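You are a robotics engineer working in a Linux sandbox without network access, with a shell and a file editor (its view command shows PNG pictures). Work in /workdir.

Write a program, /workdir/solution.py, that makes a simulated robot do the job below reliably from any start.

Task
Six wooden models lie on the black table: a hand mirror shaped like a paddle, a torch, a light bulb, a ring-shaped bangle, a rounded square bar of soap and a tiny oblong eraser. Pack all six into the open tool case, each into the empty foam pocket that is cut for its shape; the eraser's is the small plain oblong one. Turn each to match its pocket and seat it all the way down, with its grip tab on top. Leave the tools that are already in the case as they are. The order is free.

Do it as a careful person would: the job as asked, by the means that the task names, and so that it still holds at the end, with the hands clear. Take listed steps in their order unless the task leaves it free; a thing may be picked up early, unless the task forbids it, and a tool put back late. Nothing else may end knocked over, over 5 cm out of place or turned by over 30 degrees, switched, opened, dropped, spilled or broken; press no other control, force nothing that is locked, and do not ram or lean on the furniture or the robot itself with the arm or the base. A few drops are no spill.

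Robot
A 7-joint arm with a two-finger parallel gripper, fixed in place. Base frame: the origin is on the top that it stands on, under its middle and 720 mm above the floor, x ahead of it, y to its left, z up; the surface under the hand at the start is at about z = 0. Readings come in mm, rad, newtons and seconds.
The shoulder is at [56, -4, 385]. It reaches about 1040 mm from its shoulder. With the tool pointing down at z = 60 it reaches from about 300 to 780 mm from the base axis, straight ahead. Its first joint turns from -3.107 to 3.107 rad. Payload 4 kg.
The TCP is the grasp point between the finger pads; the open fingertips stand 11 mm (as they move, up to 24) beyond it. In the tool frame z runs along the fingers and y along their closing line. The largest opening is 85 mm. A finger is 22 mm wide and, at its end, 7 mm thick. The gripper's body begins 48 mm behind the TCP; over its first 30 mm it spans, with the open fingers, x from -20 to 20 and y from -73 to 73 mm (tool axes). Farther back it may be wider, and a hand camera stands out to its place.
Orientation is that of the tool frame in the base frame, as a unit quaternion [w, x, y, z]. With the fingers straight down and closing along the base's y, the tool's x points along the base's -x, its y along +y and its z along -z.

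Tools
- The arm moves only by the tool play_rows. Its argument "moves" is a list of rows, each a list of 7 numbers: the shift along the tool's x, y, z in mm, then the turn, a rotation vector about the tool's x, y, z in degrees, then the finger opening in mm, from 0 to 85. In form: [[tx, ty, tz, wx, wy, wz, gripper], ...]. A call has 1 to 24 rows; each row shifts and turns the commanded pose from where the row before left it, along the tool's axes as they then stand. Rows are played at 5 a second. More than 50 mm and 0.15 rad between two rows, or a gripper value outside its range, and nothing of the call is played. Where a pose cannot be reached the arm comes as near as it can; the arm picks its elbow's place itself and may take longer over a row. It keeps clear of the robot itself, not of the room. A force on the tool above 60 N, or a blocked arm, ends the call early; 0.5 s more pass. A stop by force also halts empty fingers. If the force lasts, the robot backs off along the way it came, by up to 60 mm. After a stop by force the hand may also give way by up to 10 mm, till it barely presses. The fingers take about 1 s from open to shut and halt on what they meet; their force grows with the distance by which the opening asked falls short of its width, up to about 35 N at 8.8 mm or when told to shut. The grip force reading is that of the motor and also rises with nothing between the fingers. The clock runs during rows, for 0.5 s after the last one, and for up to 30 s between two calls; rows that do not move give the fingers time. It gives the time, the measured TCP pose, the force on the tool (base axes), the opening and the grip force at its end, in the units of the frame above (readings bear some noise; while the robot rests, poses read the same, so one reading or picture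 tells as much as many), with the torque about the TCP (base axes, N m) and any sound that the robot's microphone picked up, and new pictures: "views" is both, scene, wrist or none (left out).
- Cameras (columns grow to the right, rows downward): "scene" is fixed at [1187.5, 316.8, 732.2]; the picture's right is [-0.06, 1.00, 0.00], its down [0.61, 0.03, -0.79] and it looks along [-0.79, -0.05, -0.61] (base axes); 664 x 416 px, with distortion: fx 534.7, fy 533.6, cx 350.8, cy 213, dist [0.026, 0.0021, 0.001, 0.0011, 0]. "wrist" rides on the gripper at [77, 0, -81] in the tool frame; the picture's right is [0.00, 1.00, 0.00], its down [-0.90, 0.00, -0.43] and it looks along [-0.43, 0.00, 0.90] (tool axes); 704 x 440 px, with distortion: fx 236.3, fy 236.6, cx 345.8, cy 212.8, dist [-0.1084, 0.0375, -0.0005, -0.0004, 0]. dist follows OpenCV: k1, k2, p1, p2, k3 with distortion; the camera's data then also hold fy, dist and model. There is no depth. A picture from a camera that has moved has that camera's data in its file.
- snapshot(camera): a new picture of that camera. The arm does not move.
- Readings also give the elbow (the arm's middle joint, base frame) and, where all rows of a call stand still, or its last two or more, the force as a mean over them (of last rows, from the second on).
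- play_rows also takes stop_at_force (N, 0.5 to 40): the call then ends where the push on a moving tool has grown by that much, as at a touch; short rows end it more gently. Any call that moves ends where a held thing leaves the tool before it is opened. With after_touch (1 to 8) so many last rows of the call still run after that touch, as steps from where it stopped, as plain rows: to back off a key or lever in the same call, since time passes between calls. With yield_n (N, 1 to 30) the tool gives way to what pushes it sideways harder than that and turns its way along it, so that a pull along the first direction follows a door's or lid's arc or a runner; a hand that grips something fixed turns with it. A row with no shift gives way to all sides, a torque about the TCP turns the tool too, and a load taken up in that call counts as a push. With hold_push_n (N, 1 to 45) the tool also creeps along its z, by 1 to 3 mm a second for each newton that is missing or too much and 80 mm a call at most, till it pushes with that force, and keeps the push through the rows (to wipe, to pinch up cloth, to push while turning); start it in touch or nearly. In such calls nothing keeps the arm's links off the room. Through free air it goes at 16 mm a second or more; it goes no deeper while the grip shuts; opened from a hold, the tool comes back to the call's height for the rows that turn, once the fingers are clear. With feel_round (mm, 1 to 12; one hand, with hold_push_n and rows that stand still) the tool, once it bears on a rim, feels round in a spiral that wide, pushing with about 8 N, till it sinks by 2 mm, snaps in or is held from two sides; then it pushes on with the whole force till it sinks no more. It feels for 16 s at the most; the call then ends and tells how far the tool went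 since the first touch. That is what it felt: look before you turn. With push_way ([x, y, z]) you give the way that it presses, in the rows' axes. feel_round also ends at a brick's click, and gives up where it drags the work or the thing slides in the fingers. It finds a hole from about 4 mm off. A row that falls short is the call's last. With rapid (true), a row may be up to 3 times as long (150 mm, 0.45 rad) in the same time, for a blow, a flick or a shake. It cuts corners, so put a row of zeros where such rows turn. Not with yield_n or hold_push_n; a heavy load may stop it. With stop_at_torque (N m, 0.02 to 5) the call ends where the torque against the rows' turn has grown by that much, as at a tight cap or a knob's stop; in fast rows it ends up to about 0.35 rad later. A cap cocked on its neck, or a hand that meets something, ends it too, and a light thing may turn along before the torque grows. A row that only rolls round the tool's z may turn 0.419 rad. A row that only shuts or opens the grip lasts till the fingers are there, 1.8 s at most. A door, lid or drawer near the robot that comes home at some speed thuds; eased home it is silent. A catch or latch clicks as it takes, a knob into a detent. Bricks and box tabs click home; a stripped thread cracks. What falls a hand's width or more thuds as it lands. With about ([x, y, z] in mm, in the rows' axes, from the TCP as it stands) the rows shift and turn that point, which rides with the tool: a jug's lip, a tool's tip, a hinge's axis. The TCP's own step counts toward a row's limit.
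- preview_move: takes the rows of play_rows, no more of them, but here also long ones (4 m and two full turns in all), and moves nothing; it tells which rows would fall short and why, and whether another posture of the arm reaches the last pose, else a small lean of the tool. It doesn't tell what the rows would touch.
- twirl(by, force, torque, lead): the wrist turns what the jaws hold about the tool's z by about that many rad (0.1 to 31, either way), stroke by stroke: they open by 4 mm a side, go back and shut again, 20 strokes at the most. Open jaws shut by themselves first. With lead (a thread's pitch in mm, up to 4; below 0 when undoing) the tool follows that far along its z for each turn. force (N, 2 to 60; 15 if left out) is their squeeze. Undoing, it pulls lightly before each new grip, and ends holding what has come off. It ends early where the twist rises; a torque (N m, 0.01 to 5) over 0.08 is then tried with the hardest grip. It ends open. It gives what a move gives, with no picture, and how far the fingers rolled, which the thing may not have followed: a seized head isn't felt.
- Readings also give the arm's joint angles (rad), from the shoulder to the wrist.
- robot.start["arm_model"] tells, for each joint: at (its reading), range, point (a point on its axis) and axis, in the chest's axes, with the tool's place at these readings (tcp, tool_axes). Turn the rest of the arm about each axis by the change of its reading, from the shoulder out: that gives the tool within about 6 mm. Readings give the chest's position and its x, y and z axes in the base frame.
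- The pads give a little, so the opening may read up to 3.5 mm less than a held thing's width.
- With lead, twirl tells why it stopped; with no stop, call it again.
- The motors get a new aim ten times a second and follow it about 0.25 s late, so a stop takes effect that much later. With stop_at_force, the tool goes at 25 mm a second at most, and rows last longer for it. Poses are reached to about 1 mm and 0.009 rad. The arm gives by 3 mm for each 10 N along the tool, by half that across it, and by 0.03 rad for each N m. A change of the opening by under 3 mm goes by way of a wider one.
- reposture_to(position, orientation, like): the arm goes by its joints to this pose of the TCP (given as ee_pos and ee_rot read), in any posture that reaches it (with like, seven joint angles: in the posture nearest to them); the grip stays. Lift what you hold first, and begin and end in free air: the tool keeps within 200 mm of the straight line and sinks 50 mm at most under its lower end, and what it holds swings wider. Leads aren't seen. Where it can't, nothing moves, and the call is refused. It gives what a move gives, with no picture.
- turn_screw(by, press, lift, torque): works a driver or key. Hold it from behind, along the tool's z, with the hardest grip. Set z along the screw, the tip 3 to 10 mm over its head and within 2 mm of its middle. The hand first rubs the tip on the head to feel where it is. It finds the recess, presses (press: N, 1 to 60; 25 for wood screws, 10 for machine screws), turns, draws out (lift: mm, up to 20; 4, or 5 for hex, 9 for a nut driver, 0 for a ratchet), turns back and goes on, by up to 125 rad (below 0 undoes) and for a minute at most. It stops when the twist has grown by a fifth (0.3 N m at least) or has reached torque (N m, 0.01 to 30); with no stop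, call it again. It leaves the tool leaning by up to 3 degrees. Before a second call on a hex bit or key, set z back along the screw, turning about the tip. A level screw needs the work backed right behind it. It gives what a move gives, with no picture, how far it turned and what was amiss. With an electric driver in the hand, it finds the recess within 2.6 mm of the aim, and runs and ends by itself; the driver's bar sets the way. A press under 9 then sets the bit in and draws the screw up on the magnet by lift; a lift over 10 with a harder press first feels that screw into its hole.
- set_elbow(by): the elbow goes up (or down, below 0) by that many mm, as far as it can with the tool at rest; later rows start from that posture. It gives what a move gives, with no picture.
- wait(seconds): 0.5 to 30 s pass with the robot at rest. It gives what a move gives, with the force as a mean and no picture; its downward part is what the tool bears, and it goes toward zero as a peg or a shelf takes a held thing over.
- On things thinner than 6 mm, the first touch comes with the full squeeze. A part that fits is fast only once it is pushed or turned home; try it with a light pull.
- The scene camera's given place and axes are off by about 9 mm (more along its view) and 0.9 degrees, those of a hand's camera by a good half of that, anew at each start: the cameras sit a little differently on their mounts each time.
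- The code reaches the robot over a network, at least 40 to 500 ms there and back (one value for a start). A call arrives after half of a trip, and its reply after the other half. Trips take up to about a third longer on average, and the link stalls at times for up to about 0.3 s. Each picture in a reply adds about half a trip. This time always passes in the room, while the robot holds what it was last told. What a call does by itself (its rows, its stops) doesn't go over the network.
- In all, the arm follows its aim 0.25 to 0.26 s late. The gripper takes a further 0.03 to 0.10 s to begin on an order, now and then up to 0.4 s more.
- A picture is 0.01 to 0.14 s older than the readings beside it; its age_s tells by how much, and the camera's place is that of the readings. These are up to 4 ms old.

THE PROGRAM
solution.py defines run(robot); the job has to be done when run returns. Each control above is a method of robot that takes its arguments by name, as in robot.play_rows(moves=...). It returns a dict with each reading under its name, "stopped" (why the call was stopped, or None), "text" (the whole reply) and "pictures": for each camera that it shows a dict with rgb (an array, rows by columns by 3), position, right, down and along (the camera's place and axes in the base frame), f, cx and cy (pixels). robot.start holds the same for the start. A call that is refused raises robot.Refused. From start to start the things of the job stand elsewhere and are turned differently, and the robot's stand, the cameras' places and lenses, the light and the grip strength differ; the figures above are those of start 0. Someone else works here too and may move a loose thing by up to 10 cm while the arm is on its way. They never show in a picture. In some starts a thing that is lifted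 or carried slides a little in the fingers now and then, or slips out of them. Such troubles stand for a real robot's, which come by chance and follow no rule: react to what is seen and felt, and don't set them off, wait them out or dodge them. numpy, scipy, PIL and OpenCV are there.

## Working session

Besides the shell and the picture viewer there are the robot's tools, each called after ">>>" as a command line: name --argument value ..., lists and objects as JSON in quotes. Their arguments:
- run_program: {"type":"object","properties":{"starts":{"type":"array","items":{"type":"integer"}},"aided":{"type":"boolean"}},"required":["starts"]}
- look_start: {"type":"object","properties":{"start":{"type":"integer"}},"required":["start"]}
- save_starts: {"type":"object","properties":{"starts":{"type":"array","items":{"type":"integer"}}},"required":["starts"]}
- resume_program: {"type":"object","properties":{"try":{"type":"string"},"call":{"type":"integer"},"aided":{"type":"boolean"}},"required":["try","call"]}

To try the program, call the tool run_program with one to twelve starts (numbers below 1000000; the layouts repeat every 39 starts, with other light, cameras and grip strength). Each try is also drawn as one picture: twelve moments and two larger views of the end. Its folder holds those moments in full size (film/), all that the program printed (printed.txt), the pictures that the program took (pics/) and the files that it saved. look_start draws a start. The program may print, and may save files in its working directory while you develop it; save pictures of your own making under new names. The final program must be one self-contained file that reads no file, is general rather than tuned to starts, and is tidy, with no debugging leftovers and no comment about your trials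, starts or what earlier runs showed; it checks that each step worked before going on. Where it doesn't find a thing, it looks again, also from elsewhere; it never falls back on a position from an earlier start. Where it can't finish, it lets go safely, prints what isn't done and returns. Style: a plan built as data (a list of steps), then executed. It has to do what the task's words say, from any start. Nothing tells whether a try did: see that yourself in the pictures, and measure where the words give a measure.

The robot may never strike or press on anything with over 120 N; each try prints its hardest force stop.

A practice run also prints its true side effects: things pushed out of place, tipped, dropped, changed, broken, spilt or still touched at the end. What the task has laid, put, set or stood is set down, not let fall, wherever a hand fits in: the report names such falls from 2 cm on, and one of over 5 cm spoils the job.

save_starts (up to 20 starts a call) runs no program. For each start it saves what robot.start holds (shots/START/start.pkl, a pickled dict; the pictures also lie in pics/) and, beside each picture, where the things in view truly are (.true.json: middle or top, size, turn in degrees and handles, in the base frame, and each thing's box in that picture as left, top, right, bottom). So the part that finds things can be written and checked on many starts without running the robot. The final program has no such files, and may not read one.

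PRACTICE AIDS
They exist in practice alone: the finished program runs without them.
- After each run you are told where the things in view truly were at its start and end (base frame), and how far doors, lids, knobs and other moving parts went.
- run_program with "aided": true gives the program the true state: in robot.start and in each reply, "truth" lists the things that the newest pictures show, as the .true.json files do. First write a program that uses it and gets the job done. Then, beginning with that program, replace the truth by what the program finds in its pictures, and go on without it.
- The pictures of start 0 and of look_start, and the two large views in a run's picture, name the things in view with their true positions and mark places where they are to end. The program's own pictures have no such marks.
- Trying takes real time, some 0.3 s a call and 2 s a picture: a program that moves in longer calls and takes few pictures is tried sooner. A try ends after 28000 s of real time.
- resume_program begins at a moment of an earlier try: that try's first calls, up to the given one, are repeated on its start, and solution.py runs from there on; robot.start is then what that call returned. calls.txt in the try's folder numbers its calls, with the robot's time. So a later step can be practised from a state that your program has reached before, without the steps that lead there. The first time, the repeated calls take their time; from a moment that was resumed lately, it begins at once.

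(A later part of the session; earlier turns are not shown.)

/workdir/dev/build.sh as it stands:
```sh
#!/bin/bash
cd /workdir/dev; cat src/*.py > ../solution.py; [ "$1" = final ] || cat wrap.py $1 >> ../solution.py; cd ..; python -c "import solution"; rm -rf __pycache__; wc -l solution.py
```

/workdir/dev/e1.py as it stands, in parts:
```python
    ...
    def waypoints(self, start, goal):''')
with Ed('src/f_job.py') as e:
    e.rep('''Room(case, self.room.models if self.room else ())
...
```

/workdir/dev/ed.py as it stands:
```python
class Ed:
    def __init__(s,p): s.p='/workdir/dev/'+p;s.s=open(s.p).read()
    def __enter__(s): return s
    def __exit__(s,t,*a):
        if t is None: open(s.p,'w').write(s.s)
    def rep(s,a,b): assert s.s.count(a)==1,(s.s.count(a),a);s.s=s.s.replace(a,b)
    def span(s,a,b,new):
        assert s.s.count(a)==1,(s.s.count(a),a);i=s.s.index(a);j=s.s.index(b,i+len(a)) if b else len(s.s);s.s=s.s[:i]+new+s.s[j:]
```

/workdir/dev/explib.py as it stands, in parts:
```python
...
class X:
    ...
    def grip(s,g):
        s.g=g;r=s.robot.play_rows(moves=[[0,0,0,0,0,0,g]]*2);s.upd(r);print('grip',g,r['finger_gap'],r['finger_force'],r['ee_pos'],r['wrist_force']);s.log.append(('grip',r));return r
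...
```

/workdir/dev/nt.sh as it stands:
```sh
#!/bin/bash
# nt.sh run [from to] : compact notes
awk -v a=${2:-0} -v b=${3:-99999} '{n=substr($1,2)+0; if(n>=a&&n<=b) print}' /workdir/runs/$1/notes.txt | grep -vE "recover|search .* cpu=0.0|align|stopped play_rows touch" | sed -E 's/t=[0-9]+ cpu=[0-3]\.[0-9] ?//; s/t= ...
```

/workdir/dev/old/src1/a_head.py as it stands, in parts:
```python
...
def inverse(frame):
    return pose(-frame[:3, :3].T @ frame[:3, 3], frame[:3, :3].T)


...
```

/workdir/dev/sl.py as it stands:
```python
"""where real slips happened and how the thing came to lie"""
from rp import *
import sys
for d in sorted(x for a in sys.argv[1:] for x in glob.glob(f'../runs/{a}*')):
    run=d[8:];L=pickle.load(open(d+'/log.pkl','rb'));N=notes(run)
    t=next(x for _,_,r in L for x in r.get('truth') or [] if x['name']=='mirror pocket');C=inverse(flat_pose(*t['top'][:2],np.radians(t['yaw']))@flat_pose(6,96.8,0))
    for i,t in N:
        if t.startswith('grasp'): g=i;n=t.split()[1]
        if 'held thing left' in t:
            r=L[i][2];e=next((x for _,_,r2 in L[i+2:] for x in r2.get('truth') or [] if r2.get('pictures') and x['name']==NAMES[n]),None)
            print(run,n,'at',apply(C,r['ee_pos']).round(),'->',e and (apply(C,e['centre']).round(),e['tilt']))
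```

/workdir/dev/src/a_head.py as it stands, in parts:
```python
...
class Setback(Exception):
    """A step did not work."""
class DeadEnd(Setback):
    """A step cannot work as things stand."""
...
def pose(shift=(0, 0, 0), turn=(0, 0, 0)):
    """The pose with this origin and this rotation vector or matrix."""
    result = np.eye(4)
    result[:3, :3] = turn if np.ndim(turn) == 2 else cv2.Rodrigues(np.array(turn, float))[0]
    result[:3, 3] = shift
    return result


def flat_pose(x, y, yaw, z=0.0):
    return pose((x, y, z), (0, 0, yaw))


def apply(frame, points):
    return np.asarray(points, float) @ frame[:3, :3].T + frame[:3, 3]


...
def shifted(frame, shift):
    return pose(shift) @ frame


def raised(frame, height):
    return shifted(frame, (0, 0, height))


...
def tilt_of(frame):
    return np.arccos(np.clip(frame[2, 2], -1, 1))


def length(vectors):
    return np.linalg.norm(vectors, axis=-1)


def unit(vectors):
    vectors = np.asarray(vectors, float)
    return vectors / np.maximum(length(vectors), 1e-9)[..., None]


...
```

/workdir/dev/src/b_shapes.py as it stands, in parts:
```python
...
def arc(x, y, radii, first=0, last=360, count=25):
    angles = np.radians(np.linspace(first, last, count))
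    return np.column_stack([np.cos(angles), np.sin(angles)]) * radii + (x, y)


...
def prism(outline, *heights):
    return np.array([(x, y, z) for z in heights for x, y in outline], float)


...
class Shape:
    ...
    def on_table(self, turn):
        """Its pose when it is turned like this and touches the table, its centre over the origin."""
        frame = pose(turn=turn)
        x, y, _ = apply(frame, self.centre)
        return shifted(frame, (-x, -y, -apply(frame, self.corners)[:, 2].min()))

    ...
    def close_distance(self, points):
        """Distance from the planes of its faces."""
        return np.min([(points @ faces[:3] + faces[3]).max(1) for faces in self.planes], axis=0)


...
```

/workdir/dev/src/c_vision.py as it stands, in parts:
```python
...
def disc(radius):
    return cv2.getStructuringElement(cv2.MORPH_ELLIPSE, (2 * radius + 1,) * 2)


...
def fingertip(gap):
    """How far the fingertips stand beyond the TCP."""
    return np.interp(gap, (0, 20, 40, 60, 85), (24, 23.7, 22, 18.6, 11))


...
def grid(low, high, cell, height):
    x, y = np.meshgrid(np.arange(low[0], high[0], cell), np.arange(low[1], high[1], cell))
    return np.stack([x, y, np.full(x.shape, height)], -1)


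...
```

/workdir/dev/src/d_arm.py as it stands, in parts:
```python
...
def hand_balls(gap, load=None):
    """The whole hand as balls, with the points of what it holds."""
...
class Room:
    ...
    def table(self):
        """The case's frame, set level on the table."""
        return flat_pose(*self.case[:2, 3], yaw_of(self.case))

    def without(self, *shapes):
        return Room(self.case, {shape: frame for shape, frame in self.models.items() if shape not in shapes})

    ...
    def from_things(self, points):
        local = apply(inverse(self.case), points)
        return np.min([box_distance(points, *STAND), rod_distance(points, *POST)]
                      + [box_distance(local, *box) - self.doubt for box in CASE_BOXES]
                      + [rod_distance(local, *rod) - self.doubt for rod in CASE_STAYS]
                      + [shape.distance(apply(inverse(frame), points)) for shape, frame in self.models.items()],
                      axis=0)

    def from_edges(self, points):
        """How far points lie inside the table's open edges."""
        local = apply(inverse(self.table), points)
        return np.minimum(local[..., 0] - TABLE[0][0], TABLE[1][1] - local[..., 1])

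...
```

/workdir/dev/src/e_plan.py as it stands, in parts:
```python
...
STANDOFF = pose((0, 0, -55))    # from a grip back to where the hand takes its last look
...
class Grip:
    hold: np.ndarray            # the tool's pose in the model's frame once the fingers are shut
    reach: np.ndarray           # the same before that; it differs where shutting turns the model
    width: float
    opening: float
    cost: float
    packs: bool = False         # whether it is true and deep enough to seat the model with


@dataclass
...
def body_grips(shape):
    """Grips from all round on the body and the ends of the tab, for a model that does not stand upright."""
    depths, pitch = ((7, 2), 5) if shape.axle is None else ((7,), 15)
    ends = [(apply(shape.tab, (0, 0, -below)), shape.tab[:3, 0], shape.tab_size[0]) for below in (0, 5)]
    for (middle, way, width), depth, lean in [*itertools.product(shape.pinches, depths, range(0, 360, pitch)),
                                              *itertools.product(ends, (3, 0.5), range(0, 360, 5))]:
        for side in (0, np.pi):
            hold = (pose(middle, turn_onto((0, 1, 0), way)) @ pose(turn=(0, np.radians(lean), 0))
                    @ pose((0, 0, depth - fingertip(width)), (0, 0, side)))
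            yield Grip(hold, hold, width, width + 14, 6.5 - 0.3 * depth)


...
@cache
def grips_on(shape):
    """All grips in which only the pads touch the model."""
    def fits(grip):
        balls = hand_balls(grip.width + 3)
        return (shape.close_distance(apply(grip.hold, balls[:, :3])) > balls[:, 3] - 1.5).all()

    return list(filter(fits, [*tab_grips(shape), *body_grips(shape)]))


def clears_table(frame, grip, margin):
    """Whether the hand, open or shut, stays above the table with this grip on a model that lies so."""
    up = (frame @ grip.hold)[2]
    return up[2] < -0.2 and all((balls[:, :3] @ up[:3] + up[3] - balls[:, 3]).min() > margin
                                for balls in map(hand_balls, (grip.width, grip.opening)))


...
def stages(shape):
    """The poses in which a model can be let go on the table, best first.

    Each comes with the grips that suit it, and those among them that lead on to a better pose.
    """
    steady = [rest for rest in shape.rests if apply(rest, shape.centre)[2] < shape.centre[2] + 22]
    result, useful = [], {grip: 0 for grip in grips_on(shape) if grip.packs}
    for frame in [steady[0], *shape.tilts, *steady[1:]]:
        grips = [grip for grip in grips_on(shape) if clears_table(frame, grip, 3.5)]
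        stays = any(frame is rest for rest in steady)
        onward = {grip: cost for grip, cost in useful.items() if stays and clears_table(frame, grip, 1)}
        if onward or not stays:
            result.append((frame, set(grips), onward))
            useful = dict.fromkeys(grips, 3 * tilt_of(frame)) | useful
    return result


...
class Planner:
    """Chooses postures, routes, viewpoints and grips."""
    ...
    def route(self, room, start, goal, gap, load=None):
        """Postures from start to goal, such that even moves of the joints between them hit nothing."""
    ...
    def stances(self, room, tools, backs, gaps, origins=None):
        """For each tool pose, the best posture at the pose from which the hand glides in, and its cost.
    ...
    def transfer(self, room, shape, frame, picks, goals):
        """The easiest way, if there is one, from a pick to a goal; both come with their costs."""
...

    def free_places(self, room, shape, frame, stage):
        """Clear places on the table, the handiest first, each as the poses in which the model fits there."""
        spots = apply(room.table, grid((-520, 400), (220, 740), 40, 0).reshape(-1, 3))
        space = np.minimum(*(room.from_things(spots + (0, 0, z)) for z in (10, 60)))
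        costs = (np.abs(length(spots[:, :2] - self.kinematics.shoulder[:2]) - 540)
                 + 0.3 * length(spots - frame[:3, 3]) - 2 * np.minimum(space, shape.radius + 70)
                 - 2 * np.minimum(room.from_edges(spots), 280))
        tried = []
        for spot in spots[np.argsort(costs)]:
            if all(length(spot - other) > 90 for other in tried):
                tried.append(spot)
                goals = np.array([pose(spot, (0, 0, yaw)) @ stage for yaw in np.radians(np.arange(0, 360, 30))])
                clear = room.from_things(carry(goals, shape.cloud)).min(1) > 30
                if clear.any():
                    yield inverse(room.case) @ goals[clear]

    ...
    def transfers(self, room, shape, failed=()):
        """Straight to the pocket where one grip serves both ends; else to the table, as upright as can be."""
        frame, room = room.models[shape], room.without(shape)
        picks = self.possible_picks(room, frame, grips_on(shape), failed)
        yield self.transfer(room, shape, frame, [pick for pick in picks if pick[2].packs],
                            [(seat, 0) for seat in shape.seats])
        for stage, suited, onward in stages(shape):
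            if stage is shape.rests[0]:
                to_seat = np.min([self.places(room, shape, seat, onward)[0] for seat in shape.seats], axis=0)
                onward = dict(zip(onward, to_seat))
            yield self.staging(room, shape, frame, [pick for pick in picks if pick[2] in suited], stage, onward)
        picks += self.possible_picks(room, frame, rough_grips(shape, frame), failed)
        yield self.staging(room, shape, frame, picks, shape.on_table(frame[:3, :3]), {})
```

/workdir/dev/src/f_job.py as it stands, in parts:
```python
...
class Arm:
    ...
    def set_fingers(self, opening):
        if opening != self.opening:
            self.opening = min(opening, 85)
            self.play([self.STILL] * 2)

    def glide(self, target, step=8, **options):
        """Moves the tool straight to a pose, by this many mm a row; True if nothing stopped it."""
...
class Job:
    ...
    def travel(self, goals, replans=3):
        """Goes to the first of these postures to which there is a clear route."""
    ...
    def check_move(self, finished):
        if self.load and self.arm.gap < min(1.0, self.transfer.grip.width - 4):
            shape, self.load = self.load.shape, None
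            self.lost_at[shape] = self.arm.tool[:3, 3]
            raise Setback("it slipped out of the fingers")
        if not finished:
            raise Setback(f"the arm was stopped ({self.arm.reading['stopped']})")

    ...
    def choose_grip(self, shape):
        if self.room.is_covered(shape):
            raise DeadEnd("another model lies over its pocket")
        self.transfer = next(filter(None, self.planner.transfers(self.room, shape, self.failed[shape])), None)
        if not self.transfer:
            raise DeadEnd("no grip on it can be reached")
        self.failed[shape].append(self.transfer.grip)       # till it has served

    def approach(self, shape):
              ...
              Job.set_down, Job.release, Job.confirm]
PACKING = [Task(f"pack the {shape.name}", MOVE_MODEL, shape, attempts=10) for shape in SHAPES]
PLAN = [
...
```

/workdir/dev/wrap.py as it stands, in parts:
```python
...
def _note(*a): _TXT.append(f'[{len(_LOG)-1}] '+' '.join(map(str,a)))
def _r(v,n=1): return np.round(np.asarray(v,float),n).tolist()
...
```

```bash
cd /workdir/dev; ./nt.sh 018_start1586 40 120 | grep -vE "^\[(8[0-9]|9[0-9])\] ml"; ./nt.sh 018_start1586 180 405; ./nt.sh 018_start1586 615 730 | grep -v " ml "; cat rp.py
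```

```text
[41] grasp bulb (6.8 42 [-0.7 -1.1 0.9])
[42] SETBACK lift it slipped out of the fingers
[49] search bulb 
[58] inspect bulb [0.3 -0.9 0.8] yaw -0.9 tilt 108.6/110 true [547 -204 18] z [-37 72]
[58] grip bulb w=26 lean=83 goal=[-291 390 3] tilt=28 
[62] approach bulb [0.3 -0.9 0.8] yaw -0.8 tilt 108.6/110 true [547 -204 18] z [-37 72]
[64] grasp bulb (25.9 41.4 [0.2 -0.7 2.3])
[66] ml  ([0.5 -0 0.8 0 -0 0] '[3.7 1.9 23.5] yaw -5.8 tilt 108.4/64 true [543 -207 40] z [-7 86]' 26.4 '0.09/0.2')
[73] ml  ([0.7 0 0.9 -0 0 0] '[-1.4 22.1 8.3] yaw 10.2 tilt 27.6/14 true [543 -250 74] z [29 120]' 26 '0.01/0.3')
[75] ml  ([0.7 -0 0.9 -0 0 0] '[-1.5 22.5 7.6] yaw 10.1 tilt 27.1/14 true [544 -249 39] z [-7 85]' 26 '0.01/0.3')
[78] lower  ([-1.3 -4.5 9.1 0.3 0.4 0.1] [0.5 0.3 0.3])
[85] lower  ([0.2 -4.1 9.2 0.3 -0.1 -0.4] [-0.5 0 0.4])
[93] lower  ([-0.2 -4.2 9.7 -0.3 -0.1 0.5] [0.2 0.6 0.7])
[101] lower  ([-1 -5.3 8 0.4 0.2 -0.2] [-1.1 -1.2 1.1])
[103] confirm bulb ('[0 24.4 7.1] yaw 10 tilt 27.2/14 true [542 -250 39] z [-7 85]' 'seat' [-1 -5.3 8 0.4 0.2 -0.2] 0)
[117] inspect bulb cpu=4.9 [0.1 -0.1 0.5] yaw 0 tilt 29.4/29 true [541 -240 35] z [-13 84]
[117] grip bulb w=8 lean=-10 goal=[71 79 165] tilt=0 
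[182] approach torch [0.3 -0.2 -0.7] yaw 0.1 tilt 0.6/0 true [608 -141 29] z [0 58]
[184] grasp torch (50.2 40.8 [-0.9 -0.2 0.2])
[186] ml  ([0.3 -0.4 0.7 0.2 0.1 -0.2] '[-0.2 -0.1 -0.5] yaw 0.2 tilt 0.8/0 true [608 -141 74] z [45 103]' 50.2 '0.87/0.9')
[188] stopped reposture_to the held thing left the tool; the commanded pose is now the measured one F [-4.8 -1.5 1.2] gap 5.4
[199] search torch 
[209] inspect torch [0.3 -0.1 1.7] yaw 0.4 tilt 154.4/159 true [300 -610 223] z [175 271]
[209] grip torch w=33 lean=-9 esc=[0 0 58] goal=[-340 460 32] tilt=117 
[213] approach torch [-0.1 -0.2 1.6] yaw 0.1 tilt 156.9/159 true [300 -610 223] z [175 271]
[215] grasp torch (29.8 42.1 [0.1 -2.1 0.2])
[217] ml  ([0.1 0 -0.2 0 -0.1 0.2] '[-0.4 -0.3 2.6] yaw -0.2 tilt 156.8/157 true [299 -610 280] z [232 329]' 29.8 '0.91/0.3')
[220] ml  ([0 -0.1 -0.2 0.1 -0.1 -0.1] '[0.8 -1.2 1.1] yaw -0.6 tilt 117/114 true [607 -134 63] z [18 109]' 29.8 '0.76/0.4')
[222] ml  ([0 -0.2 -0.3 0.1 -0.1 -0.1] '[0.1 -0.8 1.2] yaw -0.6 tilt 117/114 true [608 -134 26] z [-19 72]' 29.8 '0.76/0.4')
[225] lower  ([-1.4 0.1 -0.7 -0.1 -0.1 -0.2] [-0.5 0.7 0])
[227] confirm torch ('[1.1 -2 -6.7] yaw -0.7 tilt 117/114 true [608 -134 26] z [-19 72]' 'seat' [-1.4 0.1 -0.7 -0.1 -0.1 -0.2] 0.45)
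[236] inspect torch cpu=19.8 [0.1 -1.1 0.9] yaw 0.4 tilt 117.1/117 true [609 -134 18] z [-27 64]
[236] grip torch w=50 lean=81 goal=[-376 428 0] tilt=20 
[241] approach torch [0.2 -1.3 0.9] yaw 0.1 tilt 117.1/117 true [609 -134 18] z [-27 64]
[243] grasp torch (50.1 40.1 [0.8 1.4 4.7])
[245] ml  ([0.3 0.2 1.4 -0.3 0.1 -0.4] '[1 2.1 1.2] yaw 1.7 tilt 116.8/117 true [609 -137 62] z [17 108]' 50.1 '0.32/0.6')
[251] stopped reposture_to the held thing left the tool; the commanded pose is now the measured one F [1.1 -0.8 0.4] gap 0
[257] search torch 
[265] inspect torch [-0.4 0.1 0.2] yaw -0.1 tilt 20.1/20 true [586 -123 28] z [-8 65]
[265] grip torch w=7 lean=-15 goal=[142 156 173] tilt=0 
[269] approach torch [-0.3 0.2 -0.1] yaw -0.3 tilt 20.4/20 true [586 -123 28] z [-8 65]
[271] grasp torch (6.7 41.2 [-0.1 0 0.4])
[273] ml  ([0.1 0.3 1.2 -0 0 -0.1] '[-0.5 0.6 -1.7] yaw -0.1 tilt 20.2/20 true [586 -123 74] z [37 110]' 6.7 '0.98/0.8')
[274] stopped reposture_to the held thing left the tool; the commanded pose is now the measured one F [-0.8 -0.6 4.2] gap 0.2
[274] QERR [0.19 0.14 0.1 0 -0 0.02 -0.33]
[280] search torch 
[289] inspect torch [-0.2 0.9 0.9] yaw -0.1 tilt 117.1/117 true [567 -228 18] z [-27 64]
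[289] grip torch w=50 lean=86 goal=[-376 428 0] tilt=20 
[296] approach torch [-0.2 1 0.9] yaw -0.2 tilt 117.1/117 true [567 -228 18] z [-27 64]
[299] SETBACK grasp the fingers shut to 0 mm instead of 50 mm
[311] inspect torch [-0 0.8 0.9] yaw 0.3 tilt 117.1/117 true [574 -217 18] z [-27 64]
[311] grip torch w=50 lean=86 goal=[-376 428 0] tilt=20 
[317] approach torch [-0.1 0.9 0.9] yaw 0.2 tilt 117.1/117 true [574 -217 18] z [-27 64]
[320] SETBACK grasp the fingers shut to 0 mm instead of 50 mm
[332] inspect torch [0.3 0.3 0.9] yaw -0.3 tilt 117.1/117 true [590 -209 18] z [-27 64]
[332] grip torch w=50 lean=81 goal=[-376 428 0] tilt=20 
[338] approach torch [0.3 0.4 0.9] yaw -0.4 tilt 117.1/117 true [590 -209 18] z [-27 64]
[340] grasp torch (50.1 40.6 [-1.7 -0.9 3.8])
[342] ml  ([0.4 0.2 1.9 -0.7 0 -0.9] '[-1.2 0.4 0.5] yaw 0.6 tilt 117/117 true [591 -209 62] z [17 107]' 50.1 '0.62/0.6 SLID')
[343] stopped reposture_to the held thing left the tool; the commanded pose is now the measured one F [0.3 0 -0.4] gap 0.2
[349] search torch 
[359] inspect torch [0.2 1.1 0.9] yaw 0.1 tilt 117.1/117 true [605 -199 18] z [-27 64]
[359] grip torch w=50 lean=86 goal=[-376 428 0] tilt=20 
[364] approach torch [0.3 1.3 0.9] yaw -0 tilt 117.1/117 true [605 -199 18] z [-27 64]
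[367] SETBACK grasp the fingers shut to 0 mm instead of 50 mm
[381] inspect torch [0.2 0.9 0.9] yaw 0 tilt 117.1/117 true [619 -191 18] z [-27 64]
[381] grip torch w=50 lean=86 goal=[-376 428 0] tilt=20 
[385] approach torch [0.2 1.1 0.9] yaw -0 tilt 117.1/117 true [619 -191 18] z [-27 64]
[387] grasp torch (50.2 40 [-0.2 -1 2.7])
[389] ml  ([0 0.2 0.6 -0.5 0.2 -0.9] '[-0.6 -0 1.3] yaw 1 tilt 116.8/116 true [620 -190 62] z [17 108]' 50.2 '0.52/0.6')
[394] ml  ([-0.5 0.3 3.4 -0.1 -3.5 -0.3] '[-0.3 0.2 -0.9] yaw 0.5 tilt 23.6/19 true [573 -135 72] z [36 108]' 50.2 '0.82/0.6 SLID')
[396] ml  ([-0.4 0.3 3.6 -0.1 -3.5 -0.3] '[-0.5 -0.1 -1.1] yaw 0.4 tilt 19.9/16 true [574 -134 37] z [2 72]' 50.2 '0.83/0.6')
[399] lower  ([-0.4 0 -0.3 -0.1 0.1 0.1] [-0.1 -0.4 -0.2])
[401] confirm torch ('[-0.7 0.5 -9.6] yaw 0.4 tilt 19.9/16 true [574 -134 37] z [2 72]' 'seat' [-0.4 0 -0.3 -0.1 0.1 0.1] 0.73)
[624] inspect torch [0.1 -0.1 0] yaw 0.1 tilt 21.2/20 true [573 -135 28] z [-8 65]
[624] grip torch w=7 lean=-15 goal=[142 156 173] tilt=0 
[629] approach torch [0 -0.1 -0.5] yaw 0.1 tilt 21.9/20 true [573 -135 28] z [-8 65]
[631] grasp torch (6.7 41 [-0.7 -0.3 0.2])
[632] stopped play_rows stopped in row 7: the held thing left the tool; the commanded pose is now the measured one F [-0.3 0.1 -0.2] gap 0
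[632] SETBACK lift it slipped out of the fingers
[638] search torch 
[645] inspect torch [-0.4 -0.4 -0.2] yaw -0.5 tilt 20.1/20 true [570 -137 28] z [-8 65]
[645] grip torch w=7 lean=-15 goal=[142 156 173] tilt=0 
[648] approach torch [-0.4 -0.4 -0.4] yaw -0.4 tilt 20.3/20 true [570 -137 28] z [-8 65]
[650] grasp torch (7.1 41.8 [0.5 0.1 1.1])
[653] stopped reposture_to the held thing left the tool; the commanded pose is now the measured one F [-0.2 -3 3] gap 0
[653] QERR [0.2 0.15 0.12 0.02 -0 0.01 -0.38]
[659] search torch 
[671] inspect torch [0.1 0.4 0.9] yaw 0.3 tilt 117.1/117 true [550 -186 18] z [-27 64]
[671] grip torch w=33 lean=4 goal=[-382 421 17] tilt=80 
[676] approach torch [0 0.3 0.9] yaw 0.3 tilt 117.1/117 true [550 -186 18] z [-27 64]
[678] grasp torch (34.9 41.6 [-0.6 -0.7 2.3])
[688] lower  ([-0.2 -0.1 -0.5 0.2 0 0] [-0.3 0.6 0.3])
[690] confirm torch ('[-0.3 0.5 -7.4] yaw 0.7 tilt 80.2/79 true [573 -146 30] z [-6 67]' 'seat' [-0.2 -0.1 -0.5 0.2 0 0] 0.13)
[701] inspect torch cpu=4.6 [-1 0 0.5] yaw 0.7 tilt 78.4/80 true [573 -146 23] z [-14 59]
[701] grip torch w=50 lean=35 goal=[142 156 173] tilt=0 
[706] approach torch [-0.9 0 -0.2] yaw 0.7 tilt 76.2/80 true [573 -146 23] z [-14 59]
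[708] grasp torch (49.8 41 [0.2 0.7 0])
[719] lower  ([-0.3 -0.5 -0.9 -0.2 0.3 -0.2] [0.4 0.2 0.9])
[726] confirm torch ('[0.2 -0 -0.6] yaw -0.1 tilt 0.4/0 true [304 -643 201] z [172 230]' 'seat' [-0.3 1.3 -2 -0.4 0.1 0.1] 0.94)
from lib import *
import lib,re
S={s.name:s for s in SHAPES}
NAMES={'mirror':'wooden hand mirror','torch':'wooden torch','soap':'wooden soap bar','eraser':'wooden eraser','bulb':'wooden light bulb','bangle':'wooden bangle'}
def log(run):
    L=pickle.load(open(f'../runs/{run}/log.pkl','rb'))
    for _,_,r in L:
        for p in (r.get('pictures') or {}).values(): p['rgb']=cv2.imdecode(p.pop('png'),1)
    return L
def notes(run): return [(int(m[1]),m[2]) for l in open(f'../runs/{run}/notes.txt') if (m:=re.match(r'\[(\d+)\] (.*)',l))]
def eps(name=None,files=None):
    E=[e for f in files or sorted(glob.glob('ep?.pkl')) for e in pickle.load(open(f,'rb')) if name in (None,e['shape'])]
    for e in E:
        e['shape']=S[e['shape']]
        for v in e['tv']+[h[1] for h in e['hand']]: v.rgb=np.float32(v.rgb);v.develop()
    return E
```

```bash
cd /workdir/dev; export OMP_NUM_THREADS=1 OPENBLAS_NUM_THREADS=1; cat t15.py; echo; cat t23.py
```

```text
"""t15 shapes n [seed0] : offline planning from random landing poses"""
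from t3 import *
import sys
S={s.name:s for s in SHAPES}
def scenario(sh,seed):
    rng=np.random.default_rng(seed+1000*SHAPES.index(sh));s=int(rng.integers(28))
    st=pickle.load(open(f'../shots/{s}/start.pkl','rb'));room=trueroom(s)
    for o in SHAPES[:SHAPES.index(sh)]: room.models[o]=room.case@o.seat
    a=(inverse(room.case)@room.models[sh])[:2,3];b=sh.seat[:2,3]
    low=[r for r in sh.rests if apply(r,sh.centre)[2]<sh.centre[2]+22 and tilt_of(r)<3]
    if sh.name=='bulb': low=[sh.on_table(a_*sh.axle[:3,0]) for a_ in (0,1.33,-1.33,1.68,-1.68)]
    if sh.name=='torch': low=[sh.on_table(a_*sh.axle[:3,0]) for a_ in (0,2.05,-2.05)]
    while True:
        p=a+(b-a)*rng.uniform()+rng.normal(0,70,2);rest=low[0] if rng.uniform()<.3 else low[rng.integers(1,len(low))]
        foam=-300<p[0]<330 and -200<p[1]<240
        F=room.case@flat_pose(*p,rng.uniform(0,6.28),FOAM_TOP+.5 if foam else 0)@rest
        if room.without(sh).from_things(apply(F,sh.corners)).min()>0: return st,room,F,f"{sh.name} {seed} s{s} {p.round()} {'foam' if foam else 'table'} t{np.degrees(tilt_of(F)):.0f} y{np.degrees(yaw_of(inverse(room.case)@F)):.0f}"
def chain(sh,st,room,F):
    K=Kinematics(st);P=Planner(K);q=np.array(st['joint angles']);m=mount0(st);out=[];room.models[sh]=F
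    for k in range(5):
        F=room.models[sh]
        v=next((v for v in P.viewpoints(room,q,m,apply(F,sh.centre),185+.4*sh.radius,.55,[],25)[:60:5] if P.route(room,q,v,85) is not None),None)
        if v is None: return out+['NOVIEW']
        q=v;t=P.next_transfer(room,sh,q) if P.next_transfer.__code__.co_argcount>3 else P.next_transfer(room,sh)
        if t is None: return out+['NOGRIP']
        if P.route(room,q,t.ready,t.grip.opening) is None: return out+['NOROUTE']
        q=t.hover;G=room.case@t.goal
        if t.goal[2,3]>100: return out+['ok']
        out.append(f'w{t.grip.width:.0f}>{np.degrees(tilt_of(G)):.0f}')
        if sh.axle is None and tilt_of(G)<1.3: G=pose(G[:3,3]*(1,1,0),turn_onto(G[:3,2],(0,0,1)))@pose(turn=G[:3,:3])
        room.models[sh]=G
    return out+['LOOP']
if __name__=='__main__':
  for n in sys.argv[1].split(','):
    sh=S[n];R=[];t0=time.time()
    seeds=range(*map(int,sys.argv[2].split('-'))) if ',' not in sys.argv[2] else [int(x) for x in sys.argv[2].split(',') if x]
    for seed in seeds:
        st,room,F,d=scenario(sh,seed);o=chain(sh,st,room,F);R.append(len(o) if o[-1]=='ok' else 0)
        if o[-1]!='ok' or ',' in sys.argv[2]: print('  ',d,*o,flush=True)
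    print(n,np.bincount(R),f'{(time.time()-t0)/len(R):.1f}s',flush=True)

"""rollers rolled in their own pockets"""
from t15 import *
for n in ('bulb','torch'):
  sh=S[n]
  for s in (25,3):
    for roll in (-58,-52,55,61):
        if n=='torch' and abs(roll)>50: continue
        st=pickle.load(open(f'../shots/{s}/start.pkl','rb'));room=trueroom(s)
        for o in SHAPES[:SHAPES.index(sh)]: room.models[o]=room.case@o.seat
        F=room.case@sh.seat@sh.axle@pose(turn=(np.radians(roll),0,0))@inverse(sh.axle)
        print(n,s,roll,*chain(sh,st,room,F),end=' | ',flush=True)
    print()
```

```bash
cd /workdir/dev; export OMP_NUM_THREADS=1 OPENBLAS_NUM_THREADS=1; 
(timeout 270 python t15.py torch,bulb 0-40 > o1.txt & timeout 270 python t23.py > o2.txt; wait); cat o1.txt o2.txt
sed -i 's/itertools.product(ends, (3, 0.5), range/itertools.product(ends, (3,), range/' src/e_plan.py
(timeout 270 python t15.py torch,bulb 0-40 > o1.txt & timeout 270 python t23.py > o2.txt; wait); cat o1.txt o2.txt
```

```text
   torch 14 s16 [155. 301.] table t117 y171 NOGRIP
   torch 30 s10 [ 58. 270.] table t117 y134 NOGRIP
torch [ 2  6 22  8  1  1] 3.7s
bulb [ 0 24 14  2] 2.1s
bulb 25 -58 w26>0 ok | bulb 25 -52 ok | bulb 25 55 w26>0 ok | bulb 25 61 NOGRIP | 
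bulb 3 -58 w26>0 ok | bulb 3 -52 ok | bulb 3 55 w26>0 ok | bulb 3 61 NOGRIP | 


   torch 14 s16 [155. 301.] table t117 y171 NOGRIP
   torch 30 s10 [ 58. 270.] table t117 y134 NOGRIP
torch [ 2  6 19 11  1  1] 3.7s
bulb [ 0 24 14  2] 2.1s
bulb 25 -58 NOGRIP | bulb 25 -52 ok | bulb 25 55 w26>0 ok | bulb 25 61 NOGRIP | 
bulb 3 -58 NOGRIP | bulb 3 -52 ok | bulb 3 55 w26>0 ok | bulb 3 61 NOGRIP | 
```

```bash
cd /workdir/dev; export OMP_NUM_THREADS=1 OPENBLAS_NUM_THREADS=1; cat > t22.py <<'E'
from ed import Ed
with Ed('src/e_plan.py') as e:
    e.rep("itertools.product(ends, (3,), range","itertools.product(ends, (3, 0.5), range")
    e.rep("width + 14, 6.5 - 0.3 * depth)","width + 14, 6.5 - 0.3 * depth, firm=depth > 1)")
    e.rep('''deep enough to seat the model with
''','''deep enough to seat the model with
    firm: bool = True           # whether it is deep enough to turn the model over with
''')
    e.rep("in grips_on(shape) if clears_table(frame, grip, 3.5)]","in grips_on(shape) if grip.firm and clears_table(frame, grip, 3.5)]")
with Ed('src/f_job.py') as e:
    e.rep("attempts=10","attempts=16")
E
python t22.py
(timeout 570 python t15.py torch,soap,bulb 40-100 > o1.txt & timeout 570 python t15.py mirror,bangle,eraser 0-60 > o2.txt; wait); cat o1.txt o2.txt
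```

```text
   torch 41 s24 [189. 300.] table t117 y177 NOGRIP
   torch 49 s26 [151. 274.] table t117 y90 NOGRIP
   torch 57 s23 [156. 277.] table t117 y52 NOGRIP
   torch 66 s26 [249. 337.] table t117 y-168 NOGRIP
   torch 87 s13 [219. 661.] table t117 y-65 NOGRIP
   torch 95 s0 [-61. 257.] table t117 y40 NOGRIP
torch [ 6 16 25 12  1] 2.9s
   soap 80 s26 [ 23. 280.] table t0 y45 NOGRIP
soap [ 1 29 27  3] 4.6s
   mirror 15 s22 [177. 287.] table t0 y47 NOGRIP
   mirror 18 s8 [158. 270.] table t0 y66 NOGRIP
   mirror 32 s10 [113. 279.] table t0 y87 NOGRIP
   mirror 33 s25 [  86. -208.] table t0 y-17 NOVIEW
   mirror 35 s8 [ 83. -46.] foam t154 y173 NOGRIP
   mirror 37 s23 [ 28. 306.] table t154 y158 NOGRIP
   mirror 49 s2 [ 12. 244.] table t0 y35 NOGRIP
mirror [ 7  6 23 23  1] 6.4s
   bangle 29 s23 [-224.  250.] table t164 y-174 NOGRIP
   bangle 45 s1 [-172.  243.] table t0 y15 NOGRIP
   bangle 49 s7 [-232.  246.] table t0 y-102 NOGRIP
```

```bash
cd /workdir/dev; export OMP_NUM_THREADS=1 OPENBLAS_NUM_THREADS=1; python sl.py 012 014 016 018 | sed -E 's/array//g; s/[0-9]+_start//; s/\.//g; s/[(),]//g; s/ +/ /g' | awk '{printf "%s | ", $0} END {print ""}' | sed -E 's/ at \[[^]]*\] ->//g'
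```

```text
20 torch [-243 498 28] 20 | 22 bulb [-45 365 35] 28 | 22 mirror [190 465 18] 0 | 22 mirror [168 486 18] 0 | 4 bangle [-219 417 16] 0 | 42 bulb [-182 499 18] 110 | 42 bulb [-195 493 18] 110 | 48 torch [161 553 28] 20 | 52 mirror [ 13 458 18] 0 | 52 soap [-73 550 20] 0 | 54 mirror [179 494 18] 0 | 57 mirror [-47 422 18] 0 | 57 bangle [-161 318 16] 0 | 60 torch [120 631 29] 0 | 102 torch [161 461 29] 0 | 133 torch [-159 460 29] 0 | 1175 mirror [ -5 -96 224] 11 | 1175 soap [ 7 570 20] 0 | 1575 bulb [-226 430 35] 28 | 1575 eraser [-283 702 16] 0 | 1575 eraser [-171 641 16] 0 | 1577 torch [112 696 29] 0 | 1577 torch [112 696 29] 0 | 1577 torch [117 696 29] 0 | 1577 bangle [-34 23 225] 0 | 1577 eraser [-323 327 16] 0 | 1578 bulb [-229 370 35] 28 | 1578 soap [ 63 328 31] 90 | 1581 bulb [-159 341 35] 28 | 1586 torch [110 150 223] 159 | 1586 torch [-377 436 28] 20 | 1586 torch [-272 417 18] 117 | 1586 torch [-301 455 18] 117 | 1586 soap [-113 552 20] 0 | 1586 eraser [-320 733 16] 0 | 1586 torch [-363 420 28] 20 | 1586 torch [-314 400 18] 117 | 
```

```bash
cd /workdir/dev; export OMP_NUM_THREADS=1 OPENBLAS_NUM_THREADS=1; cp -r src old/src5; cat > t22.py <<'E'
from ed import Ed
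with Ed('src/e_plan.py') as e:
    e.rep('''@cache
def grips_on(shape):''','''def presses(shape, frame):
    """Tool poses in which the shut fingertips stand on a level spot of a model as it lies, each with that spot."""
    corners, balls = apply(frame, shape.corners), hand_balls(0)
    spots = grid(corners.min(0) - 3, corners.max(0) + 6, 3, 0.0)
    for height in np.arange(corners[:, 2].min(), corners[:, 2].max()):
        layer = apply(inverse(frame), spots * (1, 1, 0) + (0, 0, height))
        spots[shape.close_distance(layer) < 0.5, 2] = height
    rough = cv2.morphologyEx(np.float32(spots[..., 2]), cv2.MORPH_GRADIENT, disc(1))
    spots = spots[(spots[..., 2] > 0) & (rough < 4.5)]
    for spot, yaw, lean in itertools.product(spots[::1 + len(spots) // 30], range(0, 360, 30), (-35, 0, 30, 50, 65)):
        tool = (flat_pose(*spot[:2], np.radians(yaw), spot[2]) @ pose(turn=(0, np.radians(180 + lean), 0))
                @ pose((10 * np.sign(lean), 0, -fingertip(0))))
        if (shape.close_distance(apply(inverse(frame) @ tool, balls[:, :3])) > balls[:, 3] - 2).all():
            yield tool, spot


@cache
def grips_on(shape):''')
    e.span('''    def free_places(self, room''','''        tried = []
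''','''    def awkwardness(self, room, shape, spots):
        """A cost for places on the table: far from the arm's easy reach, hemmed in or near an edge."""
        space = np.minimum(*(room.from_things(spots + (0, 0, z)) for z in (10, 60)))
        return (np.abs(length(spots[:, :2] - self.kinematics.shoulder[:2]) - 540)
                - 2 * np.minimum(space, shape.radius + 70) - 2 * np.minimum(room.from_edges(spots), 280))

    def free_places(self, room, shape, frame, stage):
        """Clear places on the table, the handiest first, each as the poses in which the model fits there."""
        spots = apply(room.table, grid((-520, 400), (220, 740), 40, 0).reshape(-1, 3))
        costs = self.awkwardness(room, shape, spots) + 0.3 * length(spots - frame[:3, 3])
''')
    e.rep('''shape.on_table(frame[:3, :3]), {})
''','''shape.on_table(frame[:3, :3]), {})

    def drags(self, room, shape):
        """Posture, pressing tool pose and shift with which a model can be drawn to a handier place."""
        frame, room = room.models[shape], room.without(shape)
        middle, cloud = apply(frame, shape.centre) * (1, 1, 0), apply(frame, shape.cloud)
        tools, spots = map(np.array, zip(*presses(shape, frame)))
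        costs, readies = self.stances(room, tools, raised(tools @ STANDOFF, 8), [0] * len(tools))
        ways = prism(arc(0, 0, 70, count=17)[:-1], 0) @ room.table[:3, :3].T
        for way in ways[np.argsort(self.awkwardness(room, shape, middle + ways))[:7]]:
            space = room.from_things(np.linspace(cloud, cloud + way, 6)).min(1)
            ends = shifted(tools, way)
            totals = (costs + self.stances(room, ends, raised(ends, 25), [0] * len(tools))[0]
                      + 0.08 * length(np.cross(spots - middle, unit(way))))
            if space.min() > min(space[0], 10) - 3 and np.isfinite(totals.min()):
                yield readies[totals.argmin()], tools[totals.argmin()], way
''')
with Ed('src/b_shapes.py') as e:
    e.rep("faces[3]).max(1) for faces","faces[3]).max(-1) for faces")
with Ed('src/f_job.py') as e:
    e.rep('''            raise DeadEnd("no grip on it can be reached")
        self.failed[shape].append(self.transfer.grip)       # till it has served
''','''            self.draw_out(shape)
            raise Setback("it had to be drawn into the open first")
        self.failed[shape].append(self.transfer.grip)       # till it has served

    def draw_out(self, shape):
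        """Sets the shut fingers lightly on a model that cannot be gripped, and draws it along."""
        ready, tool, way = next(self.planner.drags(self.room, shape), [None] * 3)
        if ready is None:
            raise DeadEnd("it cannot be reached")
        self.arm.set_fingers(0)
        self.travel([ready])
        if self.arm.glide(raised(tool, 6), 4, stop_at_force=4):
            self.arm.glide(raised(tool, -5), 1, stop_at_force=4)
        self.arm.glide(raised(self.arm.aim, -2))
        self.arm.glide(shifted(self.arm.aim, way), 4, stop_at_force=15)
        self.room.models[shape] = shifted(self.room.models[shape], (self.arm.tool - tool)[:3, 3] * (1, 1, 0))
        self.check_move(self.arm.glide(raised(self.arm.aim @ STANDOFF, 8), stop_at_force=15))
''')
E
python t22.py; sed -n '/def free_places/,/tried = /p' src/e_plan.py; cat ed.py
python - <<'E'
s=open('t15.py').read()
s=s.replace("""        if t is None: return out+['NOGRIP']
""","""        if t is None:
            t0=time.time();d=next(P.drags(room,sh),None)
            if d is None: return out+['NOGRIP']
            if P.route(room,q,d[0],0) is None: return out+['NOROUTE-DRAG']
            q=d[0];room.models[sh]=shifted(F,d[2]);out.append(f'drag{(d[2]@room.case[:3,:2]).round()}l{180-np.degrees(tilt_of(d[1])):.0f}/{time.time()-t0:.0f}s');continue
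""").replace("for k in range(5):","for k in range(7):")
open('t15.py','w').write(s)
E
( (python t15.py torch 14,30,41,49,57,66,87,95; python t15.py soap 80, ) > o1.txt 2>&1 & (python t15.py mirror 15,18,32,35,37,49;python t15.py bangle 29,45,49) > o2.txt 2>&1; wait); cat o1.txt o2.txt
```

```text
    def free_places(self, room, shape, frame, stage):
        """Clear places on the table, the handiest first, each as the poses in which the model fits there."""
        spots = apply(room.table, grid((-520, 400), (220, 740), 40, 0).reshape(-1, 3))
        costs = self.awkwardness(room, shape, spots) + 0.3 * length(spots - frame[:3, 3])
        tried = []
class Ed:
    def __init__(s,p): s.p='/workdir/dev/'+p;s.s=open(s.p).read()
    def __enter__(s): return s
    def __exit__(s,t,*a):
        if t is None: open(s.p,'w').write(s.s)
    def rep(s,a,b): assert s.s.count(a)==1,(s.s.count(a),a);s.s=s.s.replace(a,b)
    def span(s,a,b,new):
        assert s.s.count(a)==1,(s.s.count(a),a);i=s.s.index(a);j=s.s.index(b,i+len(a)) if b else len(s.s);s.s=s.s[:i]+new+s.s[j:]
   torch 14 s16 [155. 301.] table t117 y171 drag[-70.   0.]l65/1s drag[-65.  27.]l35/1s w33>80 ok
   torch 30 s10 [ 58. 270.] table t117 y134 drag[-27.  65.]l65/1s w33>80 ok
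   torch 41 s24 [189. 300.] table t117 y177 NOGRIP
   torch 49 s26 [151. 274.] table t117 y90 drag[27. 65.]l35/1s drag[49. 49.]l50/1s w33>80 w50>0 ok
   torch 57 s23 [156. 277.] table t117 y52 drag[49. 49.]l65/1s w33>117 w33>80 ok
   torch 66 s26 [249. 337.] table t117 y-168 drag[-49.  49.]l50/2s w33>80 ok
   torch 87 s13 [219. 661.] table t117 y-65 drag[-49. -49.]l50/1s w33>80 ok
   torch 95 s0 [-61. 257.] table t117 y40 drag[65. 27.]l65/2s drag[70.  0.]l50/3s drag[-70.   0.]l50/1s drag[70.  0.]l50/2s drag[-70.   0.]l50/1s drag[70.  0.]l50/3s drag[-70.   0.]l50/1s LOOP
torch [2 0 0 3 2 1] 6.7s
   soap 80 s26 [ 23. 280.] table t0 y45 drag[-27.  65.]l35/1s ok
soap [0 0 1] 4.6s
   mirror 15 s22 [177. 287.] table t0 y47 drag[-27.  65.]l35/1s drag[-27.  65.]l35/1s ok
   mirror 18 s8 [158. 270.] table t0 y66 drag[-27.  65.]l50/1s ok
   mirror 32 s10 [113. 279.] table t0 y87 drag[-27.  65.]l30/1s drag[-27.  65.]l30/1s ok
   mirror 35 s8 [ 83. -46.] foam t154 y173 drag[-49.  49.]l35/1s w13>29 ok
   mirror 37 s23 [ 28. 306.] table t154 y158 drag[-27.  65.]l35/1s w69>154 w18>154 w13>29 ok
   mirror 49 s2 [ 12. 244.] table t0 y35 drag[27. 65.]l50/2s ok
mirror [0 0 2 3 0 1] 48.9s
   bangle 29 s23 [-224.  250.] table t164 y-174 drag[ 0. 70.]l50/2s w68>164 w68>63 ok
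   bangle 45 s1 [-172.  243.] table t0 y15 NOGRIP
   bangle 49 s7 [-232.  246.] table t0 y-102 drag[ 0. 70.]l50/1s ok
bangle [1 0 1 0 1] 4.4s
```

```bash
cd /workdir/dev; cat > drag.py <<'E'

# harness: every model is dragged twice before it is gripped
_tr=Planner.transfers;_N={}
def _t(P,room,shape,failed=()):
    _N[shape]=_N.get(shape,0)+1
    return iter(()) if _N[shape]<=2 else _tr(P,room,shape,failed)
Planner.transfers=_t
_pr=presses
def presses(shape,frame):
    return [(t,s) for t,s in _pr(shape,frame) if _N[shape]!=2 or np.degrees(tilt_of(t))<135]
_dr=Planner.drags
def _d(P,room,shape):
    for r,t,w in _dr(P,room,shape):
        _note('DRAG',shape.name,'way',_r(w,0),'lean',round(180-np.degrees(tilt_of(t))),'at',_r(apply(inverse(room.models[shape])@t,(0,0,24)),0));yield r,t,w
Planner.drags=_d
E
./build.sh drag.py
```

```text
1953 solution.py
```

>>> run_program --starts '[85,1580]' --aided true

```text
start 85: the program ran to its end; ended at 1223 s after 529 calls; force stops 0; side effects: none; picture: runs/019_start85/film.png
truly, at the start (base frame, mm): wooden hand mirror middle [465.0, 390.0, 18.0], turned 120.0 degrees; mirror pocket top [494.0, -47.0, 189.0], turned 0.0 degrees; wooden bangle middle [30.0, 636.0, 16.0], turned -3.0 degrees; bangle pocket top [486.0, 48.0, 191.0], turned 60.0 degrees; wooden eraser middle [232.0, 597.0, 16.0], turned 115.0 degrees; eraser pocket top [404.0, 3.0, 193.0], turned -90.0 degrees; wooden soap bar middle [498.0, 712.0, 20.0], turned -173.0 degrees; soap pocket top [580.0, 49.0, 185.0], turned -90.0 degrees; wooden light bulb middle [218.0, 390.0, 38.0], turned -32.0 degrees; bulb pocket top [571.0, 129.0, 165.0], turned -128.0 degrees; wooden torch middle [435.0, 589.0, 29.0], turned -6.0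 degrees; torch pocket top [642.0, 206.0, 173.0], turned 180.0 degrees; near stay link middle [192.0, -166.0, 357.0], turned to -0.0 degrees (shut 0.0, open 178.0); near stay arm middle [188.0, -44.0, 262.0], turned to -0.0 degrees (shut -4.0, open 175.0); perfume bottle cap middle [307.0, -41.0, 197.0], turned 90.0 degrees; wooden perfume bottle middle [307.0, -4.0, 209.0], turned 92.0 degrees
truly, at the end (base frame, mm): wooden hand mirror middle [492.0, -47.0, 207.0], turned 0.0 degrees; mirror pocket top [494.0, -47.0, 189.0], turned 0.0 degrees; wooden bangle middle [487.0, 48.0, 207.0], turned 60.0 degrees; bangle pocket top [486.0, 48.0, 191.0], turned 60.0 degrees; wooden eraser middle [405.0, 3.0, 208.0], turned 90.0 degrees; eraser pocket top [404.0, 3.0, 193.0], turned -90.0 degrees; wooden soap bar middle [581.0, 50.0, 204.0], turned 90.0 degrees; soap pocket top [580.0, 49.0, 185.0], turned -90.0 degrees; wooden light bulb middle [571.0, 127.0, 203.0], turned -128.0 degrees; bulb pocket top [571.0, 129.0, 165.0], turned -128.0 degrees; wooden torch middle [644.0, 206.0, 201.0], turned 180.0 degrees; torch pocket top [642.0, 206.0, 173.0], turned 180.0 degrees; large wooden spanner middle [388.0, 132.0, 211.0], turned 1.0 degrees; wooden screwdriver middle [376.0, 205.0, 205.0], turned 180.0 degrees; wooden perfume bottle middle [307.0, -4.0, 209.0], turned 92.0 degrees; perfume bottle cap middle [307.0, -41.0, 197.0], turned 90.0 degrees
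truly, parts that move: near stay link turns from 0 (shut) to 178 (open) degrees: -0 at the start, -0 to -0 on the way, -0 at the end; near stay arm turns from -4 (shut) to 175 (open) degrees: -0 at the start, -0 to -0 on the way, -0 at the end; tool case lid turns from 0 (shut) to 94 (open) degrees: 93.9 at the start, 93.9 to 93.9 on the way, 93.9 at the end; far case latch turns from 0 (shut) to 176 (open) degrees: 176 at the start, 176 to 176 on the way, 176 at the end; near case latch turns from 0 (shut) to 176 (open) degrees: 176 at the start, 176 to 176 on the way, 176 at the end
pack the bulb: it is no longer where it was
pack the bulb: it had to be drawn into the open first
pack the bulb: it had to be drawn into the open first
pack the torch: it had to be drawn into the open first
pack the torch: it had to be drawn into the open first
pack the mirror: it had to be drawn into the open first
pack the mirror: it had to be drawn into the open first
pack the soap: it had to be drawn into the open first
pack the soap: it had to be drawn into the open first
pack the bangle: it had to be drawn into the open first
pack the bangle: it had to be drawn into the open first
pack the eraser: it had to be drawn into the open first
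pack the eraser: it had to be drawn into the open first
All six models are in their pockets.

start 1580: the program ran to its end; ended at 1236 s after 466 calls; force stops 0; side effects: none; picture: runs/019_start1580/film.png
truly, at the start (base frame, mm): wooden hand mirror middle [554.0, 341.0, 18.0], turned 160.0 degrees; mirror pocket top [503.0, -99.0, 198.0], turned 0.0 degrees; wooden bangle middle [-3.0, 530.0, 16.0], turned -81.0 degrees; bangle pocket top [494.0, -5.0, 200.0], turned 60.0 degrees; wooden eraser middle [238.0, 697.0, 16.0], turned 24.0 degrees; eraser pocket top [412.0, -49.0, 199.0], turned -90.0 degrees; wooden soap bar middle [376.0, 738.0, 20.0], turned 88.0 degrees; soap pocket top [588.0, -3.0, 197.0], turned -90.0 degrees; wooden light bulb middle [316.0, 438.0, 38.0], turned 53.0 degrees; bulb pocket top [580.0, 77.0, 176.0], turned -128.0 degrees; wooden torch middle [524.0, 730.0, 29.0], turned -8.0 degrees; torch pocket top [650.0, 154.0, 186.0], turned -180.0 degrees; large wooden spanner middle [396.0, 79.0, 217.0], turned 1.0 degrees; wooden screwdriver middle [384.0, 152.0, 211.0], turned 180.0 degrees; wooden perfume bottle middle [315.0, -55.0, 212.0], turned 0.0 degrees; tool case middle [523.0, 20.0, 145.0], turned -90.0 degrees
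truly, at the end (base frame, mm): wooden hand mirror middle [501.0, -98.0, 216.0], turned 0.0 degrees; mirror pocket top [503.0, -99.0, 198.0], turned 0.0 degrees; wooden bangle middle [494.0, -4.0, 216.0], turned 60.0 degrees; bangle pocket top [494.0, -5.0, 200.0], turned 60.0 degrees; wooden eraser middle [413.0, -49.0, 215.0], turned 90.0 degrees; eraser pocket top [412.0, -49.0, 199.0], turned -90.0 degrees; wooden soap bar middle [587.0, -2.0, 216.0], turned -90.0 degrees; soap pocket top [588.0, -3.0, 197.0], turned -90.0 degrees; wooden light bulb middle [578.0, 75.0, 215.0], turned -128.0 degrees; bulb pocket top [580.0, 77.0, 176.0], turned -128.0 degrees; wooden torch middle [651.0, 154.0, 215.0], turned -180.0 degrees; torch pocket top [650.0, 154.0, 186.0], turned -180.0 degrees; large wooden spanner middle [396.0, 79.0, 217.0], turned 1.0 degrees; wooden screwdriver middle [384.0, 152.0, 211.0], turned 180.0 degrees; wooden perfume bottle middle [315.0, -55.0, 212.0], turned 0.0 degrees; perfume bottle cap middle [315.0, -92.0, 200.0], turned 1.0 degrees
truly, parts that move: far case latch turns from 0 (shut) to 176 (open) degrees: 176 at the start, 176 to 176 on the way, 176 at the end; near case latch turns from 0 (shut) to 176 (open) degrees: 176 at the start, 176 to 176 on the way, 176 at the end
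pack the bulb: it had to be drawn into the open first
pack the bulb: it had to be drawn into the open first
pack the torch: it had to be drawn into the open first
pack the torch: it had to be drawn into the open first
pack the mirror: it had to be drawn into the open first
pack the mirror: it had to be drawn into the open first
pack the soap: it had to be drawn into the open first
pack the soap: it had to be drawn into the open first
pack the bangle: it had to be drawn into the open first
pack the bangle: it had to be drawn into the open first
pack the eraser: it had to be drawn into the open first
pack the eraser: it had to be drawn into the open first
All six models are in their pockets.
```

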